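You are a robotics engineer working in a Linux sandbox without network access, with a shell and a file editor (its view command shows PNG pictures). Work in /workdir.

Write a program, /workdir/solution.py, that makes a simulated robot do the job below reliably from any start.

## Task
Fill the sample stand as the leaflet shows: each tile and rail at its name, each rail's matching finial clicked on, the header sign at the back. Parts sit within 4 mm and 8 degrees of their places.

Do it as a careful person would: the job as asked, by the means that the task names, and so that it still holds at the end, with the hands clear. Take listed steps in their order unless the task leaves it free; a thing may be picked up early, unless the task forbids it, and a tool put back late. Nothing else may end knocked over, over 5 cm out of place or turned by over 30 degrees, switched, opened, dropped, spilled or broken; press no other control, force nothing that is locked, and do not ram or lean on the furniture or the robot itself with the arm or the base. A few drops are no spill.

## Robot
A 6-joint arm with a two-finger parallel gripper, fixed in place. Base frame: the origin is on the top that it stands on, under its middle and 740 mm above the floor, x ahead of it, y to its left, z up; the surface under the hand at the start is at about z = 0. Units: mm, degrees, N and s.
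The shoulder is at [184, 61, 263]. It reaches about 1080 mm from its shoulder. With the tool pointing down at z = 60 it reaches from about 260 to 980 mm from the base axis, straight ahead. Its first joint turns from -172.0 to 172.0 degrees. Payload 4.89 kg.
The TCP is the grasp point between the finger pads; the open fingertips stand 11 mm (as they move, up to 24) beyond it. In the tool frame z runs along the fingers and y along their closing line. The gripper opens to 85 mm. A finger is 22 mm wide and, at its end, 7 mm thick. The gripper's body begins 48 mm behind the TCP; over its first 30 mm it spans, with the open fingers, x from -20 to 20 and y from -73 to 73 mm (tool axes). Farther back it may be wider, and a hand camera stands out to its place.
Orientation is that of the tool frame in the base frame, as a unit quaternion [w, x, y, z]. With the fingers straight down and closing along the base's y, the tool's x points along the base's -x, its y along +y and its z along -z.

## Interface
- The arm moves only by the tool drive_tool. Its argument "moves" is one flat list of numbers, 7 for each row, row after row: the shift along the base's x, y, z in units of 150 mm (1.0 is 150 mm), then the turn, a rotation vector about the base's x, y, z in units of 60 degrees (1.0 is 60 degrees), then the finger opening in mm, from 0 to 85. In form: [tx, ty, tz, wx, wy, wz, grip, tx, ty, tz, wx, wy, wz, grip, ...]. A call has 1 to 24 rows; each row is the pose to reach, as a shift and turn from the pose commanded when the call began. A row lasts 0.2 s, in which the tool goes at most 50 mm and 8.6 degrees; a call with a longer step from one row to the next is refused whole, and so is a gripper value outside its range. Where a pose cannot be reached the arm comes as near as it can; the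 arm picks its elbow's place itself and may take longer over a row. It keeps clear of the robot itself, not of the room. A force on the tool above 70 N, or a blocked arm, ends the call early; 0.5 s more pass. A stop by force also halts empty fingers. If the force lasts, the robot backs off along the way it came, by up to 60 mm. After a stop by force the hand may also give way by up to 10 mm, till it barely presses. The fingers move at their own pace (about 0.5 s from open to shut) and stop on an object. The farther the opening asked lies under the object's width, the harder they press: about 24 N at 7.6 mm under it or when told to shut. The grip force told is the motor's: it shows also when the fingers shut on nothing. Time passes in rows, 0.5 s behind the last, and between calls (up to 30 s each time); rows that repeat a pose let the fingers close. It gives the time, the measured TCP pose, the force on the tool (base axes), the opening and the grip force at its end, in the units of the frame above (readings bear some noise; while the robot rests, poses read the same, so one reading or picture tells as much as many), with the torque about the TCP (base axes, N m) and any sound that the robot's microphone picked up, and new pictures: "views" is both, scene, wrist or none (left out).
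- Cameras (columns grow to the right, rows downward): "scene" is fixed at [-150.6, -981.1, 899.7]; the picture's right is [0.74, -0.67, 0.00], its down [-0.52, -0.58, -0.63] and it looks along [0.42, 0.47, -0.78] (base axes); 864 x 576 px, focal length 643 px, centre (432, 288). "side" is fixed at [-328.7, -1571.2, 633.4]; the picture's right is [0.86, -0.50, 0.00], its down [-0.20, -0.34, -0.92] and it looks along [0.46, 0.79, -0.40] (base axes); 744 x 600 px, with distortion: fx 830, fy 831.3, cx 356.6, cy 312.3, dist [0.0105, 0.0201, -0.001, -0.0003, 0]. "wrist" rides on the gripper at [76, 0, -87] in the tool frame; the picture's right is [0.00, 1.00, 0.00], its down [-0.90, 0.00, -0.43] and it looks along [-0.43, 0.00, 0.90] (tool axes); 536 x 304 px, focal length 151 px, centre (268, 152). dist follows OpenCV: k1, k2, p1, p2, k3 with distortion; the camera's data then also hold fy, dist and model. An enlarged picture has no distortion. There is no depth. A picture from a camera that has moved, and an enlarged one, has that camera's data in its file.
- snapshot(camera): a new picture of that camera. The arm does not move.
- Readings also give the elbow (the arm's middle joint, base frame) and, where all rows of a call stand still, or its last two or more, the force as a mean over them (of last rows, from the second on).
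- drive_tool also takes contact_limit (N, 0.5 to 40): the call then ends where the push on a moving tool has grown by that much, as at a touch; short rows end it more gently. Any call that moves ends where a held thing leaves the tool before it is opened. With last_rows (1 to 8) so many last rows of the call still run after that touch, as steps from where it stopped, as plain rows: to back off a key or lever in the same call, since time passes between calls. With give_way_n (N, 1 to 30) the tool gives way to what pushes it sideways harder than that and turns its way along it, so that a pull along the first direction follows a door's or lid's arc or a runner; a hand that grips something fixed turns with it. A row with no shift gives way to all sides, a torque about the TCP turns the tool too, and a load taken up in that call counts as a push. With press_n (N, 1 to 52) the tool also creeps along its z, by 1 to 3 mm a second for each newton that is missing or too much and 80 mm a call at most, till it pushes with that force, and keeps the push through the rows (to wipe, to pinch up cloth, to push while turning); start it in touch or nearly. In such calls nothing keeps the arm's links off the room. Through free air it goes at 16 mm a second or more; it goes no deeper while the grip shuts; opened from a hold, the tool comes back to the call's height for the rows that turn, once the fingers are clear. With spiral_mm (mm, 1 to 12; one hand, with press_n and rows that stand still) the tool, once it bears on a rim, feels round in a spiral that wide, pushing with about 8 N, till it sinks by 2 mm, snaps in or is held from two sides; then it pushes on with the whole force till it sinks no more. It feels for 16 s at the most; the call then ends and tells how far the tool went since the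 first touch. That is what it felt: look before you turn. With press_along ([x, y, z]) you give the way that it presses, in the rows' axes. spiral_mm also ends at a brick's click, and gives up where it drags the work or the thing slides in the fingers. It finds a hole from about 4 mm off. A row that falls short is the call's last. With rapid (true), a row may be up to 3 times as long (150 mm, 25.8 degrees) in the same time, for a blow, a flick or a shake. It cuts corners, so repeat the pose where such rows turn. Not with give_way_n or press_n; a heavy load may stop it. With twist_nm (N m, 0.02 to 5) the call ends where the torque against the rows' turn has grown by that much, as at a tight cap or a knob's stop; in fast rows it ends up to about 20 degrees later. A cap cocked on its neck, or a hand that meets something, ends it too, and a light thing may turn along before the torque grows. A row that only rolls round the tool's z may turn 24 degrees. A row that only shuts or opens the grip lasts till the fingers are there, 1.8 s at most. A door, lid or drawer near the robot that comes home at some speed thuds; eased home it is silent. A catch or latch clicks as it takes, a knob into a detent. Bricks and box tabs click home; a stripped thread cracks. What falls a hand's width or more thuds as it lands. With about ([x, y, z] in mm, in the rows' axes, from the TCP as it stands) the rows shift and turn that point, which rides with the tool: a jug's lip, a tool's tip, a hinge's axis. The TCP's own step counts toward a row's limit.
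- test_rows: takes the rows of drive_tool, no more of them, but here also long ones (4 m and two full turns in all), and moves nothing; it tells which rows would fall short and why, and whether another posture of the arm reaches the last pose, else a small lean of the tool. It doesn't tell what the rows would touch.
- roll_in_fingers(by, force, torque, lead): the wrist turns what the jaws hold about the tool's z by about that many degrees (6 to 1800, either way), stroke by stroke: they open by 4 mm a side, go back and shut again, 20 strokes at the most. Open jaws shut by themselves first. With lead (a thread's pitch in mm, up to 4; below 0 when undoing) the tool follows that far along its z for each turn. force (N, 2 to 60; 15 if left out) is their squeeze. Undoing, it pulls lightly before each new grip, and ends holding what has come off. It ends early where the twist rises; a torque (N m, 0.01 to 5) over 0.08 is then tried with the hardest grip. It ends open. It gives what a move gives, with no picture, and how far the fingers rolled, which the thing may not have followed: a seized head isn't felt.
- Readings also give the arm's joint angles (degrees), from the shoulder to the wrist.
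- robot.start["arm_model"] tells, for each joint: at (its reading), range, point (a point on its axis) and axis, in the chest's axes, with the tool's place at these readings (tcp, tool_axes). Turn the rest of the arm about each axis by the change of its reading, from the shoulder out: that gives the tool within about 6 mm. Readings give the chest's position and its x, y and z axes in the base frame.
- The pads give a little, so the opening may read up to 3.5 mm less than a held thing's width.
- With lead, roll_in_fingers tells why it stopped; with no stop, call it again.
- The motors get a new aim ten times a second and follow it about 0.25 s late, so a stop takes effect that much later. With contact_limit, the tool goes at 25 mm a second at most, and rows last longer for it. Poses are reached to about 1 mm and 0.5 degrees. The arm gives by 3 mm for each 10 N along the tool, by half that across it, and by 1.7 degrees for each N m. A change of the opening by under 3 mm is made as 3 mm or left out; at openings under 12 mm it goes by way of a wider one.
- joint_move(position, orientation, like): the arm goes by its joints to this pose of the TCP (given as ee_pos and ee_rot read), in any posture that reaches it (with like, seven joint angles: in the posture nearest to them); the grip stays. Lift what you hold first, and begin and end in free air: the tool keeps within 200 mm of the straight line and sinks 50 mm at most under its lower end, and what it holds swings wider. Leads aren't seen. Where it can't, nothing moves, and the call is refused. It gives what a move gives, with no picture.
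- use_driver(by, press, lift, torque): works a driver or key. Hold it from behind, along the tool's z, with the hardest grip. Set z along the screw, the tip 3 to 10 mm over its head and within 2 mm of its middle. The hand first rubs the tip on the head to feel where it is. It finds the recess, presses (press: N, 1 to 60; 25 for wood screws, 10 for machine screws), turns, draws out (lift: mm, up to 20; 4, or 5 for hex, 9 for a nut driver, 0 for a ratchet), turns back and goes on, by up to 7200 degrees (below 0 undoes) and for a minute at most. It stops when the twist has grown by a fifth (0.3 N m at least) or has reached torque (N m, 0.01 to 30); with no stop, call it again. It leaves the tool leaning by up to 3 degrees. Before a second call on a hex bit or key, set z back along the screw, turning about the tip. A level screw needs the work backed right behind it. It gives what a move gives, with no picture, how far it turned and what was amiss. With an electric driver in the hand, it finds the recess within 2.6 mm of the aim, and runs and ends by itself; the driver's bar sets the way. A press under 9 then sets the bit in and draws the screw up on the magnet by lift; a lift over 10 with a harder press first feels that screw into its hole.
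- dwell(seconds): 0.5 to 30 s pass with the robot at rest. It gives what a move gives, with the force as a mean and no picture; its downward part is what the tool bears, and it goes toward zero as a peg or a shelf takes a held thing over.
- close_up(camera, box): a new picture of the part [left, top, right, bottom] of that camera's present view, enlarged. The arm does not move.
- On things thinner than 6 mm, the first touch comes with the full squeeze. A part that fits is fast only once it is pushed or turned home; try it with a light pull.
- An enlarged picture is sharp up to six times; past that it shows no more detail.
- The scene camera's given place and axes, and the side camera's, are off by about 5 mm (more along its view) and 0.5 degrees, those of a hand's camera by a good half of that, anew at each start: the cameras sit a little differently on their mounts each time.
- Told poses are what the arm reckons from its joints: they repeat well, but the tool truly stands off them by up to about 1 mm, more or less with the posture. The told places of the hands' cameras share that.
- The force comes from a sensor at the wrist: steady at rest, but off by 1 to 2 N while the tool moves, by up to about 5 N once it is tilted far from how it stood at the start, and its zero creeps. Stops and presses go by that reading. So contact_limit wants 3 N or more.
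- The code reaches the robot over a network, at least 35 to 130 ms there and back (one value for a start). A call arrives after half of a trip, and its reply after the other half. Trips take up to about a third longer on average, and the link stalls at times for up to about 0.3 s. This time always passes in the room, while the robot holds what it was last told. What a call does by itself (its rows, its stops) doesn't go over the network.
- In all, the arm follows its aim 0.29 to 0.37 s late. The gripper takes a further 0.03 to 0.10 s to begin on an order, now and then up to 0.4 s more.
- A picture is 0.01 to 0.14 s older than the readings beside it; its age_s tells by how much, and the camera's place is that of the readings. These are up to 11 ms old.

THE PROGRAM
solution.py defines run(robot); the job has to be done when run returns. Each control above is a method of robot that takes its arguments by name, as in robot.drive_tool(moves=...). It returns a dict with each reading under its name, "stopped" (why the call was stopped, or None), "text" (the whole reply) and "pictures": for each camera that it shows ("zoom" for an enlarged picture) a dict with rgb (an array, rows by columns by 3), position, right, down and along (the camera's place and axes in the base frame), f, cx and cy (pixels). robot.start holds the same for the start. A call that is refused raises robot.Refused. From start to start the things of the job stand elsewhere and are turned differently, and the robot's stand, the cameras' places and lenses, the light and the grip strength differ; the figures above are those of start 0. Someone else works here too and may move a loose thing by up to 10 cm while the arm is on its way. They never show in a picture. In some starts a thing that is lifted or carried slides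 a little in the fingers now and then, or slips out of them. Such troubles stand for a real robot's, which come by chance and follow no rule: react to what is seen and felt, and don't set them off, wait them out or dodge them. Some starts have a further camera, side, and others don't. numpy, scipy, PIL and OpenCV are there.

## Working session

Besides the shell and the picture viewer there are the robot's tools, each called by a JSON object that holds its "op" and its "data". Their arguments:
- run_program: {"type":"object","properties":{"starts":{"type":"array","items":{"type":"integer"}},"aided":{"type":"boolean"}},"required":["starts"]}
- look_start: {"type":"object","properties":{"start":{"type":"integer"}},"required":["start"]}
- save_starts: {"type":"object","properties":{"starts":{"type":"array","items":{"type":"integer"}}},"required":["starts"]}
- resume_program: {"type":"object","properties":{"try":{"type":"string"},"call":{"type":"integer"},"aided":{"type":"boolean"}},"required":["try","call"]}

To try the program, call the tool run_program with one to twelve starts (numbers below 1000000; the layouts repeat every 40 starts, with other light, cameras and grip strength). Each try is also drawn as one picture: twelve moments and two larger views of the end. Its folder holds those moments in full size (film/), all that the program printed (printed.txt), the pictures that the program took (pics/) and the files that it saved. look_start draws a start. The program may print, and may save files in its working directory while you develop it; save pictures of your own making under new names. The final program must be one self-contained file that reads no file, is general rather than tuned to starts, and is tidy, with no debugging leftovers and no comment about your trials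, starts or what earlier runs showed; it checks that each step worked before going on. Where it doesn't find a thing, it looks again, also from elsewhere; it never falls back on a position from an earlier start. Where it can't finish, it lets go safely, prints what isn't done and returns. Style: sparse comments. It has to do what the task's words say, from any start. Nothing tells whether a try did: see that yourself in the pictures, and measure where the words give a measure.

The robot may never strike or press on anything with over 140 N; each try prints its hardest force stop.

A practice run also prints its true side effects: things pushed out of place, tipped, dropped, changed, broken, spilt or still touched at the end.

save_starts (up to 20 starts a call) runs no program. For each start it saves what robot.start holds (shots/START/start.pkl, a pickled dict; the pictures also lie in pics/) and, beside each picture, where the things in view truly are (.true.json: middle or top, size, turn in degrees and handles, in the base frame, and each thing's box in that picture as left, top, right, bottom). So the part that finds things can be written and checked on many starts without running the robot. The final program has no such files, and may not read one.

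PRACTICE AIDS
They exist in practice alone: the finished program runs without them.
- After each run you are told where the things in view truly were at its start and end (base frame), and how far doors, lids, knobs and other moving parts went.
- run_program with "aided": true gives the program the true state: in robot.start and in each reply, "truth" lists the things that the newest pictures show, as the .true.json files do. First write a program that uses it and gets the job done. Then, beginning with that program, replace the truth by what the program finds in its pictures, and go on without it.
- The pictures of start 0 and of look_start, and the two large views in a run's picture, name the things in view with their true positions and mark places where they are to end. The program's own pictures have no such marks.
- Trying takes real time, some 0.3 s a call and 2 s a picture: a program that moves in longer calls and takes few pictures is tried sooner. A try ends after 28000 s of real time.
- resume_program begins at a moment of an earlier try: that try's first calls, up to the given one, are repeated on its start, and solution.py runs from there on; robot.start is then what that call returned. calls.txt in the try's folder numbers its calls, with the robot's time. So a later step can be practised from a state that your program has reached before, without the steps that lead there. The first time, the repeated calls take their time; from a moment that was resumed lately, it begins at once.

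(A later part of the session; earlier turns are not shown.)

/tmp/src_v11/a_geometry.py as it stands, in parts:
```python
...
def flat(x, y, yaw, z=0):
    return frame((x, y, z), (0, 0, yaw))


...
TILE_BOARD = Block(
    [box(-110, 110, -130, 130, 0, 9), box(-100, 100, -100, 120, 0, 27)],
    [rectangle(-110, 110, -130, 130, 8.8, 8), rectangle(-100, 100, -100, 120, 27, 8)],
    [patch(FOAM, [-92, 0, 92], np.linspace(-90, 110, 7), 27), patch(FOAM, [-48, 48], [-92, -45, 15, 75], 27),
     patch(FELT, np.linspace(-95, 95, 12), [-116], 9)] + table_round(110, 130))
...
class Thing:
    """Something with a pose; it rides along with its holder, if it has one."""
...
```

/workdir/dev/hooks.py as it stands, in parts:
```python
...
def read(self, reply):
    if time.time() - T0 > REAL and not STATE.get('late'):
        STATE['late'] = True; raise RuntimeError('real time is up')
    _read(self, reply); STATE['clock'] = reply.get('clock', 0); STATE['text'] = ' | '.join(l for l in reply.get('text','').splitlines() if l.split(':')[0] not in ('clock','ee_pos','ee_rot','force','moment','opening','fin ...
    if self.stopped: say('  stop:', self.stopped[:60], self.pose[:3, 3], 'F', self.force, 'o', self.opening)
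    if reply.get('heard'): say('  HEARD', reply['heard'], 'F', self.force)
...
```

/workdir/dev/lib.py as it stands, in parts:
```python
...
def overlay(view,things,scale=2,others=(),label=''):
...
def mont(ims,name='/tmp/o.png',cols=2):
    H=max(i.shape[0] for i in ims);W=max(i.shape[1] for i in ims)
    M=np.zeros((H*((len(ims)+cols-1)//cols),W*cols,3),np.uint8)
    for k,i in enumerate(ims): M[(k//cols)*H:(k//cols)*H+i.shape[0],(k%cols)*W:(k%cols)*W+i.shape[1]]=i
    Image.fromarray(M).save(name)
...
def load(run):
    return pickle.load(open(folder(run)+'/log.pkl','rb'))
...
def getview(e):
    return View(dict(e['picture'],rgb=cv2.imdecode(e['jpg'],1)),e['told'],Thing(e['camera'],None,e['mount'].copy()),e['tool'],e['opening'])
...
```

{"op": "run_program", "data": {"starts": [232,142,144,147,148,149,150,155], "aided": true}}

```text
start 232: the program ran to its end; ended at 122 s after 62 calls; force stops 0; side effects: none; picture: runs/040_start232/film.png
truly, at the start (base frame, mm): sample stand middle [520.0, -313.0, 45.0], turned -179.0 degrees; blue enamel tile middle [774.0, -318.0, 47.0], turned 180.0 degrees; red enamel tile middle [870.0, -378.0, 47.0], turned 180.0 degrees; cream enamel tile middle [774.0, -258.0, 47.0], turned 180.0 degrees; green enamel tile middle [870.0, -258.0, 47.0], turned 180.0 degrees; black enamel tile middle [774.0, -378.0, 47.0], turned 180.0 degrees; yellow enamel tile middle [870.0, -318.0, 47.0], turned 180.0 degrees; header sign middle [822.0, -433.0, 49.0], turned 180.0 degrees; brass rail sample middle [230.0, -370.0, 56.0], turned -180.0 degrees; copper rail sample middle [175.0, -370.0, 56.0], turned -180.0 degrees; nickel rail sample middle [285.0, -370.0, 56.0], turned -180.0 degrees; brass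 finial middle [148.0, -292.0, 25.0], turned -57.0 degrees; copper finial middle [297.0, -251.0, 25.0], turned 71.0 degrees; nickel finial middle [311.0, -84.0, 16.0], turned 25.0 degrees; rail board middle [230.0, -320.0, 15.0], turned 180.0 degrees
truly, at the end (base frame, mm): sample stand middle [520.0, -313.0, 45.0], turned -179.0 degrees; blue enamel tile middle [774.0, -318.0, 47.0], turned 180.0 degrees; red enamel tile middle [870.0, -378.0, 47.0], turned 180.0 degrees; cream enamel tile middle [774.0, -258.0, 47.0], turned 180.0 degrees; green enamel tile middle [870.0, -258.0, 47.0], turned 180.0 degrees; black enamel tile middle [774.0, -378.0, 47.0], turned 180.0 degrees; yellow enamel tile middle [870.0, -318.0, 47.0], turned 180.0 degrees; header sign middle [822.0, -433.0, 49.0], turned 180.0 degrees; brass rail sample middle [230.0, -370.0, 56.0], turned -180.0 degrees; copper rail sample middle [175.0, -370.0, 56.0], turned -180.0 degrees; nickel rail sample middle [285.0, -370.0, 56.0], turned -180.0 degrees; brass finial middle [148.0, -292.0, 25.0], turned -57.0 degrees; copper finial middle [297.0, -251.0, 25.0], turned 71.0 degrees; nickel finial middle [311.0, -84.0, 16.0], turned 25.0 degrees; rail board middle [230.0, -320.0, 15.0], turned 180.0 degrees; stand leaflet middle [273.0, -557.0, 133.0], turned 179.0 degrees
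SURVEY ok; mount [-14.99   0.51  -8.14] [-0.18 -0.25 -0.3 ] scene doubt 1
stand [ 519.92 -313.15    0.03] -178.6 worst part 1.3
Not in place: all parts
[122] END real 174 cpu 45

start 142: the program ran to its end; ended at 142 s after 86 calls; force stops 0; side effects: none; picture: runs/040_start142/film.png
truly, at the start (base frame, mm): sample stand middle [320.0, -482.0, 45.0], turned -91.0 degrees; blue enamel tile middle [309.0, -227.0, 47.0], turned -89.0 degrees; red enamel tile middle [367.0, -129.0, 47.0], turned -89.0 degrees; cream enamel tile middle [249.0, -228.0, 47.0], turned -89.0 degrees; green enamel tile middle [247.0, -132.0, 47.0], turned -89.0 degrees; black enamel tile middle [369.0, -225.0, 47.0], turned -89.0 degrees; yellow enamel tile middle [307.0, -131.0, 47.0], turned -89.0 degrees; header sign middle [423.0, -177.0, 49.0], turned -89.0 degrees; brass rail sample middle [370.0, -770.0, 56.0], turned -90.0 degrees; copper rail sample middle [370.0, -825.0, 56.0], turned -90.0 degrees; nickel rail sample middle [370.0, -715.0, 56.0], turned -90.0 degrees; brass finial middle [286.0, -939.0, 16.0], turned 152.0 degrees; copper finial middle [131.0, -663.0, 16.0], turned 139.0 degrees; nickel finial middle [275.0, -770.0, 25.0], turned 90.0 degrees; tile board middle [323.0, -178.0, 14.0], turned -89.0 degrees
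truly, at the end (base frame, mm): sample stand middle [320.0, -482.0, 45.0], turned -91.0 degrees; blue enamel tile middle [309.0, -227.0, 47.0], turned -89.0 degrees; red enamel tile middle [367.0, -129.0, 47.0], turned -89.0 degrees; cream enamel tile middle [249.0, -228.0, 47.0], turned -89.0 degrees; green enamel tile middle [247.0, -132.0, 47.0], turned -89.0 degrees; black enamel tile middle [369.0, -225.0, 47.0], turned -89.0 degrees; yellow enamel tile middle [307.0, -131.0, 47.0], turned -89.0 degrees; header sign middle [423.0, -177.0, 49.0], turned -89.0 degrees; brass rail sample middle [370.0, -770.0, 56.0], turned -90.0 degrees; copper rail sample middle [370.0, -825.0, 56.0], turned -90.0 degrees; nickel rail sample middle [370.0, -715.0, 56.0], turned -90.0 degrees; brass finial middle [286.0, -939.0, 16.0], turned 152.0 degrees; copper finial middle [131.0, -663.0, 16.0], turned 139.0 degrees; nickel finial middle [275.0, -770.0, 25.0], turned 90.0 degrees; rail board middle [320.0, -770.0, 15.0], turned -90.0 degrees; stand leaflet middle [547.0, -754.0, 133.0], turned -94.0 degrees
SURVEY ok; mount [ 3.71 -2.36 -4.09] [-0.27  0.11 -0.  ] scene doubt 1
stand [ 320.22 -481.67    0.01] -91.1 worst part 1.5
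Not in place: all parts
[142] END real 225 cpu 63

start 144: the program ran to its end; ended at 185 s after 127 calls; force stops 0; side effects: none; picture: runs/040_start144/film.png
truly, at the start (base frame, mm): sample stand middle [304.0, -479.0, 45.0], turned -89.0 degrees; blue enamel tile middle [323.0, -225.0, 47.0], turned -89.0 degrees; red enamel tile middle [381.0, -128.0, 47.0], turned -89.0 degrees; cream enamel tile middle [263.0, -227.0, 47.0], turned -89.0 degrees; green enamel tile middle [261.0, -131.0, 47.0], turned -89.0 degrees; black enamel tile middle [383.0, -224.0, 47.0], turned -89.0 degrees; yellow enamel tile middle [321.0, -129.0, 47.0], turned -89.0 degrees; header sign middle [437.0, -175.0, 49.0], turned -89.0 degrees; brass rail sample middle [370.0, -770.0, 56.0], turned -90.0 degrees; copper rail sample middle [370.0, -825.0, 56.0], turned -90.0 degrees; nickel rail sample middle [370.0, -715.0, 56.0], turned -90.0 degrees; brass finial middle [275.0, -825.0, 25.0], turned 90.0 degrees; copper finial middle [239.0, -713.0, 25.0], turned -36.0 degrees; nickel finial middle [133.0, -697.0, 16.0], turned 86.0 degrees; tile board middle [337.0, -177.0, 14.0], turned -89.0 degrees
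truly, at the end (base frame, mm): sample stand middle [304.0, -479.0, 45.0], turned -89.0 degrees; blue enamel tile middle [323.0, -225.0, 47.0], turned -89.0 degrees; red enamel tile middle [381.0, -128.0, 47.0], turned -89.0 degrees; cream enamel tile middle [263.0, -227.0, 47.0], turned -89.0 degrees; green enamel tile middle [261.0, -131.0, 47.0], turned -89.0 degrees; black enamel tile middle [383.0, -224.0, 47.0], turned -89.0 degrees; yellow enamel tile middle [321.0, -129.0, 47.0], turned -89.0 degrees; header sign middle [437.0, -175.0, 49.0], turned -89.0 degrees; brass rail sample middle [370.0, -770.0, 56.0], turned -90.0 degrees; copper rail sample middle [370.0, -825.0, 56.0], turned -90.0 degrees; nickel rail sample middle [370.0, -715.0, 56.0], turned -90.0 degrees; brass finial middle [275.0, -825.0, 25.0], turned 90.0 degrees; copper finial middle [239.0, -713.0, 25.0], turned -36.0 degrees; nickel finial middle [133.0, -697.0, 16.0], turned 86.0 degrees; rail board middle [320.0, -770.0, 15.0], turned -90.0 degrees; stand leaflet middle [549.0, -733.0, 133.0], turned -89.0 degrees
SURVEY ok; mount [-1.53 -9.3  -3.03] [ 0.03  0.37 -0.13] scene doubt 1
stand [ 304.59 -480.28    0.03] -89.8 worst part 2.3
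Not in place: all parts
[185] END real 243 cpu 78

start 147: the program ran to its end; ended at 109 s after 59 calls; force stops 0; side effects: none; picture: runs/040_start147/film.png
truly, at the start (base frame, mm): sample stand middle [312.0, -485.0, 45.0], turned -93.0 degrees; blue enamel tile middle [305.0, -223.0, 47.0], turned -90.0 degrees; red enamel tile middle [365.0, -127.0, 47.0], turned -90.0 degrees; cream enamel tile middle [245.0, -223.0, 47.0], turned -90.0 degrees; green enamel tile middle [245.0, -127.0, 47.0], turned -90.0 degrees; black enamel tile middle [365.0, -223.0, 47.0], turned -90.0 degrees; yellow enamel tile middle [305.0, -127.0, 47.0], turned -90.0 degrees; header sign middle [420.0, -175.0, 49.0], turned -90.0 degrees; brass rail sample middle [370.0, -770.0, 56.0], turned -90.0 degrees; copper rail sample middle [370.0, -825.0, 56.0], turned -90.0 degrees; nickel rail sample middle [370.0, -715.0, 56.0], turned -90.0 degrees; brass finial middle [274.0, -859.0, 25.0], turned -33.0 degrees; copper finial middle [227.0, -714.0, 25.0], turned 111.0 degrees; nickel finial middle [275.0, -770.0, 25.0], turned 90.0 degrees
truly, at the end (base frame, mm): sample stand middle [312.0, -485.0, 45.0], turned -93.0 degrees; blue enamel tile middle [305.0, -223.0, 47.0], turned -90.0 degrees; red enamel tile middle [365.0, -127.0, 47.0], turned -90.0 degrees; cream enamel tile middle [245.0, -223.0, 47.0], turned -90.0 degrees; green enamel tile middle [245.0, -127.0, 47.0], turned -90.0 degrees; black enamel tile middle [365.0, -223.0, 47.0], turned -90.0 degrees; yellow enamel tile middle [305.0, -127.0, 47.0], turned -90.0 degrees; header sign middle [420.0, -175.0, 49.0], turned -90.0 degrees; brass rail sample middle [370.0, -770.0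, 56.0], turned -90.0 degrees; copper rail sample middle [370.0, -825.0, 56.0], turned -90.0 degrees; nickel rail sample middle [370.0, -715.0, 56.0], turned -90.0 degrees; brass finial middle [274.0, -859.0, 25.0], turned -33.0 degrees; copper finial middle [227.0, -714.0, 25.0], turned 111.0 degrees; nickel finial middle [275.0, -770.0, 25.0], turned 90.0 degrees; rail board middle [320.0, -770.0, 15.0], turned -90.0 degrees; stand leaflet middle [553.0, -771.0, 133.0], turned -94.0 degrees
SURVEY ok; mount [-1.86 -5.04 -1.5 ] [ 0.33  0.54 -0.12] scene doubt 1
stand [ 311.83 -485.37   -0.06] -92.3 worst part 1.3
Not in place: all parts
[109] END real 167 cpu 43

start 148: the program ran to its end; ended at 151 s after 93 calls; force stops 0; side effects: none; picture: runs/040_start148/film.png
truly, at the start (base frame, mm): sample stand middle [524.0, -311.0, 45.0], turned 177.0 degrees; blue enamel tile middle [777.0, -305.0, 47.0], turned 180.0 degrees; red enamel tile middle [873.0, -365.0, 47.0], turned 180.0 degrees; cream enamel tile middle [777.0, -245.0, 47.0], turned 180.0 degrees; green enamel tile middle [873.0, -245.0, 47.0], turned 180.0 degrees; black enamel tile middle [777.0, -365.0, 47.0], turned 180.0 degrees; yellow enamel tile middle [873.0, -305.0, 47.0], turned 180.0 degrees; header sign middle [825.0, -420.0, 49.0], turned 180.0 degrees; brass rail sample middle [230.0, -370.0, 56.0], turned -180.0 degrees; copper rail sample middle [175.0, -370.0, 56.0], turned -180.0 degrees; nickel rail sample middle [285.0, -370.0, 56.0], turned -180.0 degrees; brass finial middle [58.0, -393.0, 16.0], turned 10.0 degrees; copper finial middle [312.0, -282.0, 25.0], turned -135.0 degrees; nickel finial middle [329.0, -127.0, 16.0], turned -34.0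 degrees
truly, at the end (base frame, mm): sample stand middle [524.0, -311.0, 45.0], turned 177.0 degrees; blue enamel tile middle [777.0, -305.0, 47.0], turned 180.0 degrees; red enamel tile middle [873.0, -365.0, 47.0], turned 180.0 degrees; cream enamel tile middle [777.0, -245.0, 47.0], turned 180.0 degrees; green enamel tile middle [873.0, -245.0, 47.0], turned 180.0 degrees; black enamel tile middle [777.0, -365.0, 47.0], turned 180.0 degrees; yellow enamel tile middle [873.0, -305.0, 47.0], turned 180.0 degrees; header sign middle [825.0, -420.0, 49.0], turned 180.0 degrees; brass rail sample middle [230.0, -370.0, 56.0], turned -180.0 degrees; copper rail sample middle [175.0, -370.0, 56.0], turned -180.0 degrees; nickel rail sample middle [285.0, -370.0, 56.0], turned -180.0 degrees; brass finial middle [58.0, -393.0, 16.0], turned 10.0 degrees; copper finial middle [312.0, -282.0, 25.0], turned -135.0 degrees; nickel finial middle [329.0, -127.0, 16.0], turned -34.0 degrees; tile board middle [825.0, -320.0, 14.0], turned 180.0 degrees
Given up: the tile board is not to be found
Not in place: all parts
[151] END real 210 cpu 58

start 149: the program ran to its end; ended at 166 s after 99 calls; force stops 0; side effects: none; picture: runs/040_start149/film.png
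truly, at the start (base frame, mm): sample stand middle [528.0, -310.0, 45.0], turned -179.0 degrees; blue enamel tile middle [777.0, -305.0, 47.0], turned 180.0 degrees; red enamel tile middle [873.0, -365.0, 47.0], turned 180.0 degrees; cream enamel tile middle [777.0, -245.0, 47.0], turned 180.0 degrees; green enamel tile middle [873.0, -245.0, 47.0], turned 180.0 degrees; black enamel tile middle [777.0, -365.0, 47.0], turned 180.0 degrees; yellow enamel tile middle [873.0, -305.0, 47.0], turned 180.0 degrees; header sign middle [825.0, -420.0, 49.0], turned 180.0 degrees; brass rail sample middle [230.0, -370.0, 56.0], turned -180.0 degrees; copper rail sample middle [175.0, -370.0, 56.0], turned -180.0 degrees; nickel rail sample middle [285.0, -370.0, 56.0], turned -180.0 degrees; brass finial middle [137.0, -280.0, 25.0], turned -51.0 degrees; copper finial middle [318.0, -124.0, 16.0], turned 51.0 degrees; nickel finial middle [212.0, -278.0, 25.0], turned 115.0 degrees; rail board middle [230.0, -320.0, 15.0], turned 180.0 degrees; stand leaflet middle [213.0, -550.0, 133.0], turned 178.0 degrees
truly, at the end (base frame, mm): sample stand middle [528.0, -310.0, 45.0], turned -179.0 degrees; blue enamel tile middle [777.0, -305.0, 47.0], turned 180.0 degrees; red enamel tile middle [873.0, -365.0, 47.0], turned 180.0 degrees; cream enamel tile middle [777.0, -245.0, 47.0], turned 180.0 degrees; green enamel tile middle [873.0, -245.0, 47.0], turned 180.0 degrees; black enamel tile middle [777.0, -365.0, 47.0], turned 180.0 degrees; yellow enamel tile middle [873.0, -305.0, 47.0], turned 180.0 degrees; header sign middle [825.0, -420.0, 49.0], turned 180.0 degrees; brass rail sample middle [230.0, -370.0, 56.0], turned -180.0 degrees; copper rail sample middle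 [175.0, -370.0, 56.0], turned -180.0 degrees; nickel rail sample middle [285.0, -370.0, 56.0], turned -180.0 degrees; brass finial middle [137.0, -280.0, 25.0], turned -51.0 degrees; copper finial middle [318.0, -124.0, 16.0], turned 51.0 degrees; nickel finial middle [212.0, -278.0, 25.0], turned 115.0 degrees; rail board middle [230.0, -320.0, 15.0], turned 180.0 degrees; stand leaflet middle [213.0, -550.0, 133.0], turned 178.0 degrees
SURVEY ok; mount [  3.72   1.49 -12.93] [ 0.68 -0.04 -0.07] scene doubt 1
stand [ 528.99 -310.29   -0.03] -178.4 worst part 1.4
Not in place: all parts
[166] END real 237 cpu 68

start 150: the program ran to its end; ended at 96 s after 50 calls; force stops 0; side effects: none; picture: runs/040_start150/film.png
truly, at the start (base frame, mm): sample stand middle [517.0, -307.0, 45.0], turned -179.0 degrees; blue enamel tile middle [777.0, -305.0, 47.0], turned 180.0 degrees; red enamel tile middle [873.0, -365.0, 47.0], turned 180.0 degrees; cream enamel tile middle [777.0, -245.0, 47.0], turned 180.0 degrees; green enamel tile middle [873.0, -245.0, 47.0], turned 180.0 degrees; black enamel tile middle [777.0, -365.0, 47.0], turned 180.0 degrees; yellow enamel tile middle [873.0, -305.0, 47.0], turned 180.0 degrees; header sign middle [825.0, -420.0, 49.0], turned 180.0 degrees; brass rail sample middle [230.0, -370.0, 56.0], turned -180.0 degrees; copper rail sample middle [175.0, -370.0, 56.0], turned -180.0 degrees; nickel rail sample middle [285.0, -370.0, 56.0], turned -180.0 degrees; brass finial middle [90.0, -391.0, 16.0], turned -51.0 degrees; copper finial middle [371.0, -173.0, 16.0], turned 12.0 degrees; nickel finial middle [243.0, -146.0, 16.0], turned -69.0 degrees; rail board middle [230.0, -320.0, 15.0], turned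 180.0 degrees; stand leaflet middle [237.0, -562.0, 133.0], turned 177.0 degrees
truly, at the end (base frame, mm): sample stand middle [517.0, -307.0, 45.0], turned -179.0 degrees; blue enamel tile middle [777.0, -305.0, 47.0], turned 180.0 degrees; red enamel tile middle [873.0, -365.0, 47.0], turned 180.0 degrees; cream enamel tile middle [777.0, -245.0, 47.0], turned 180.0 degrees; green enamel tile middle [873.0, -245.0, 47.0], turned 180.0 degrees; black enamel tile middle [777.0, -365.0, 47.0], turned 180.0 degrees; yellow enamel tile middle [873.0, -305.0, 47.0], turned 180.0 degrees; header sign middle [825.0, -420.0, 49.0], turned 180.0 degrees; brass rail sample middle [230.0, -370.0, 56.0], turned -180.0 degrees; copper rail sample middle [175.0, -370.0, 56.0], turned -180.0 degrees; nickel rail sample middle [285.0, -370.0, 56.0], turned -180.0 degrees; brass finial middle [90.0, -391.0, 16.0], turned -51.0 degrees; copper finial middle [371.0, -173.0, 16.0], turned 12.0 degrees; nickel finial middle [243.0, -146.0, 16.0], turned -69.0 degrees; rail board middle [230.0, -320.0, 15.0], turned 180.0 degrees; stand leaflet middle [237.0, -562.0, 133.0], turned 177.0 degrees
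SURVEY ok; mount [ 8.03  5.75 -3.41] [-0.37 -0.21 -0.11] scene doubt 1
stand [ 516.27 -307.66    0.03] -178.7 worst part 0.9
Not in place: all parts
[96] END real 139 cpu 34

start 155: the program ran to its end; ended at 112 s after 61 calls; force stops 0; side effects: none; picture: runs/040_start155/film.png
truly, at the start (base frame, mm): sample stand middle [314.0, 418.0, 45.0], turned -93.0 degrees; blue enamel tile middle [305.0, 677.0, 47.0], turned -90.0 degrees; red enamel tile middle [365.0, 773.0, 47.0], turned -90.0 degrees; cream enamel tile middle [245.0, 677.0, 47.0], turned -90.0 degrees; green enamel tile middle [245.0, 773.0, 47.0], turned -90.0 degrees; black enamel tile middle [365.0, 677.0, 47.0], turned -90.0 degrees; yellow enamel tile middle [305.0, 773.0, 47.0], turned -90.0 degrees; header sign middle [420.0, 725.0, 49.0], turned -90.0 degrees; brass rail sample middle [391.0, 131.0, 56.0], turned -83.0 degrees; copper rail sample middle [398.0, 77.0, 56.0], turned -83.0 degrees; nickel rail sample middle [384.0, 186.0, 56.0], turned -83.0 degrees; brass finial middle [367.0, -57.0, 16.0], turned 17.0 degrees; copper finial middle [290.0, 174.0, 25.0], turned 97.0 degrees; nickel finial middle [98.0, 186.0, 16.0], turned 163.0 degrees
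truly, at the end (base frame, mm): sample stand middle [314.0, 418.0, 45.0], turned -93.0 degrees; blue enamel tile middle [305.0, 677.0, 47.0], turned -90.0 degrees; red enamel tile middle [365.0, 773.0, 47.0], turned -90.0 degrees; cream enamel tile middle [245.0, 677.0, 47.0], turned -90.0 degrees; green enamel tile middle [245.0, 773.0, 47.0], turned -90.0 degrees; black enamel tile middle [365.0, 677.0, 47.0], turned -90.0 degrees; yellow enamel tile middle [305.0, 773.0, 47.0], turned -90.0 degrees; header sign middle [420.0, 725.0, 49.0], turned -90.0 degrees; brass rail sample middle [391.0, 131.0, 56.0], turned -83.0 degrees; copper rail sample middle [398.0, 77.0, 56.0], turned -83.0 degrees; nickel rail sample middle [384.0, 186.0, 56.0], turned -83.0 degrees; brass finial middle [367.0, -57.0, 16.0], turned 17.0 degrees; copper finial middle [290.0, 174.0, 25.0], turned 97.0 degrees; nickel finial middle [98.0, 186.0, 16.0], turned 163.0 degrees; rail board middle [342.0, 125.0, 15.0], turned -83.0 degrees; stand leaflet middle [575.0, 150.0, 133.0], turned -90.0 degrees
SURVEY ok; mount [ 0.5  -3.66 -2.38] [-0.09 -0.43 -0.2 ] scene doubt 1
stand [313.37 418.93   0.01] -92.4 worst part 1.6
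Not in place: all parts
[112] END real 169 cpu 42
```

```bash
cd /workdir; cut -c1-150 runs/040_start148/trace.txt | head -24; for f in runs/03[56]_*/trace.txt runs/040_*/trace.txt; do echo -n "$(grep -c 'located tile board False' $f)/$(grep -c 'located rail board False' $f)/$(grep -c 'located stand False' $f)/$(grep -c 'located leaflet False' $f) "; done; echo; python3 - <<'E'
exec(open('/workdir/dev/lib.py').read())
L=load('40:148')
print([(i,e['camera'][0],e['who'][:4]) for i,e in enumerate(L)])
ims=[]
for i,e in enumerate(L):
    if e['who'] in('locate','<listcomp>') and i>5 and e['camera']=='wrist':
        v=getview(e); ims.append(overlay(v,[Thing('b',TILE_BOARD,flat(825,-320,180))],1,label=i))
mont(ims[:6],cols=2)
E
```

```text
[18] located stand True [ 521.76 -306.57    0.  ] yaw 176.9 up [0. 0.] 1.00
[24]  fit match stand v[5] 0.99 d[6.95 2.72 0.95] [-0.12  0.05 -0.57]
[24]  fit scene_view stand v[6] 0.99 d[ -6.88  -2.69 -13.83] [-0.16  0.34  0.55]
[24]  fit scene_view stand v[6] 0.84 d[  6.1    8.76 -12.03] [-0.44 -0.3   0.46]
[29] located tile board True [814.75 -90.98   0.  ] yaw -0.8 up [ 0. -0.] 1.00
[29] located rail board True [ 217.07 -316.65    0.  ] yaw 179.5 up [0. 0.] 1.00
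[29] located leaflet False [ 438.09 -403.2     0.32] yaw -179.6 up [0.01 0.03] 1.00
[52] located leaflet True [ 252.77 -467.14    0.  ] yaw -179.1 up [ 0. -0.] 1.00
[64]  fit match stand v[18] 0.99 d[-0.11  0.18  0.12] [-0.07  0.08 -0.05]
[70]  fit match stand v[19] 0.99 d[-7.96 11.19  0.07] [-0.04 -0.01  0.01]
[80]  fit match stand v[20] 0.98 d[-0.18  0.45 -0.15] [-0.01 -0.   -0.  ]
[94]  fit match stand v[21] 0.97 d[-0.31  0.14  0.01] [ 0.07 -0.04  0.  ]
[94]  fit calibrate stand v[18, 19, 20, 21] 0.99 d[-0.01 -0.02  0.02] [-0.    0.01  0.23] mount [8.9  0.64 1.57] [-0.09  0.15 -0.21]
[94]  fit scene_view stand v[22] 0.99 d[ 9.66 -2.17  0.04] [-0.    0.01 -0.18]
[94]  fit scene_view stand v[22] 0.99 d[ 1.85 -2.46 -0.17] [ 0.01 -0.01  0.34]
[94] calibrated True [ 524.27 -311.57    0.02] yaw 176.5 up [-0.01 -0.  ] 1.00 white [0.01 0.04 0.07]
[101]  fit match tile board v[23] 0.07 d[-0.56  7.21  0.01] [-0.01 -0.    0.  ]
[101]  fit match tile board v[23] 0.06 d[ 1.03 -0.09 -0.  ] [-0.    0.   -0.02]
[111] located tile board False [793.17 -98.62  -0.13] yaw 179.1 up [-0.   -0.06] 1.00
[125] located tile board False [ 866.55 -132.56    0.05] yaw 150.6 up [-0.01  0.03] 1.00
[134] located tile board False [ 865.36 -103.66    0.01] yaw 179.7 up [-0.01  0.01] 1.00
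[145] located tile board False [ 866.97 -146.58   -0.06] yaw 147.7 up [ 0.   -0.02] 1.00
Given up: the tile board is not to be found
Not in place: all parts
1/0/0/1 1/0/0/0 4/0/0/0 1/0/0/1 4/0/0/0 1/0/0/0 1/0/0/0 4/0/0/0 1/1/0/0 1/0/0/0 0/0/0/0 0/0/0/0 1/0/0/0 4/0/0/0 1/0/0/1 4/0/0/0 1/0/0/0 1/0/0/0 1/0/0/0 4/0/0/0 0/0/0/0 0/0/0/1 0/0/0/0 0/0/0/0 4/0/0/0 4/1/4/0 1/0/0/0 4/0/0/1 4/0/0/0 0/0/0/0 1/0/0/0 1/0/0/0 
[(0, 'w', '__in'), (1, 's', '__in'), (2, 'w', 'loca'), (3, 's', 'loca'), (4, 's', 'conf'), (5, 'w', 'revi'), (6, 's', 'scen'), (7, 'w', 'loca'), (8, 's', 'loca'), (9, 'w', 'conf'), (10, 's', 'conf'), (11, 's', 'conf'), (12, 'w', 'conf'), (13, 's', 'conf'), (14, 'w', 'conf'), (15, 'w', 'loca'), (16, 's', 'loca'), (17, 'w', 'conf'), (18, 'w', 'cali'), (19, 'w', 'cali'), (20, 'w', 'cali'), (21, 'w', 'cali'), (22, 's', 'scen'), (23, 'w', 'revi'), (24, 'w', 'loca'), (25, 's', 'loca'), (26, 's', 'conf'), (27, 'w', 'conf'), (28, 's', 'conf'), (29, 'w', 'conf'), (30, 'w', 'loca'), (31, 's', 'loca'), (32, 's', 'conf'), (33, 's', 'conf'), (34, 'w', 'conf'), (35, 's', 'conf'), (36, 'w', 'loca'), (37, 's', 'loca'), (38, 's', 'conf'), (39, 'w', 'conf'), (40, 's', 'conf'), (41, 's', 'conf'), (42, 'w', 'loca'), (43, 's', 'loca'), (44, 's', 'conf'), (45, 's', 'conf'), (46, 'w', 'conf'), (47, 's', 'conf')]
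```

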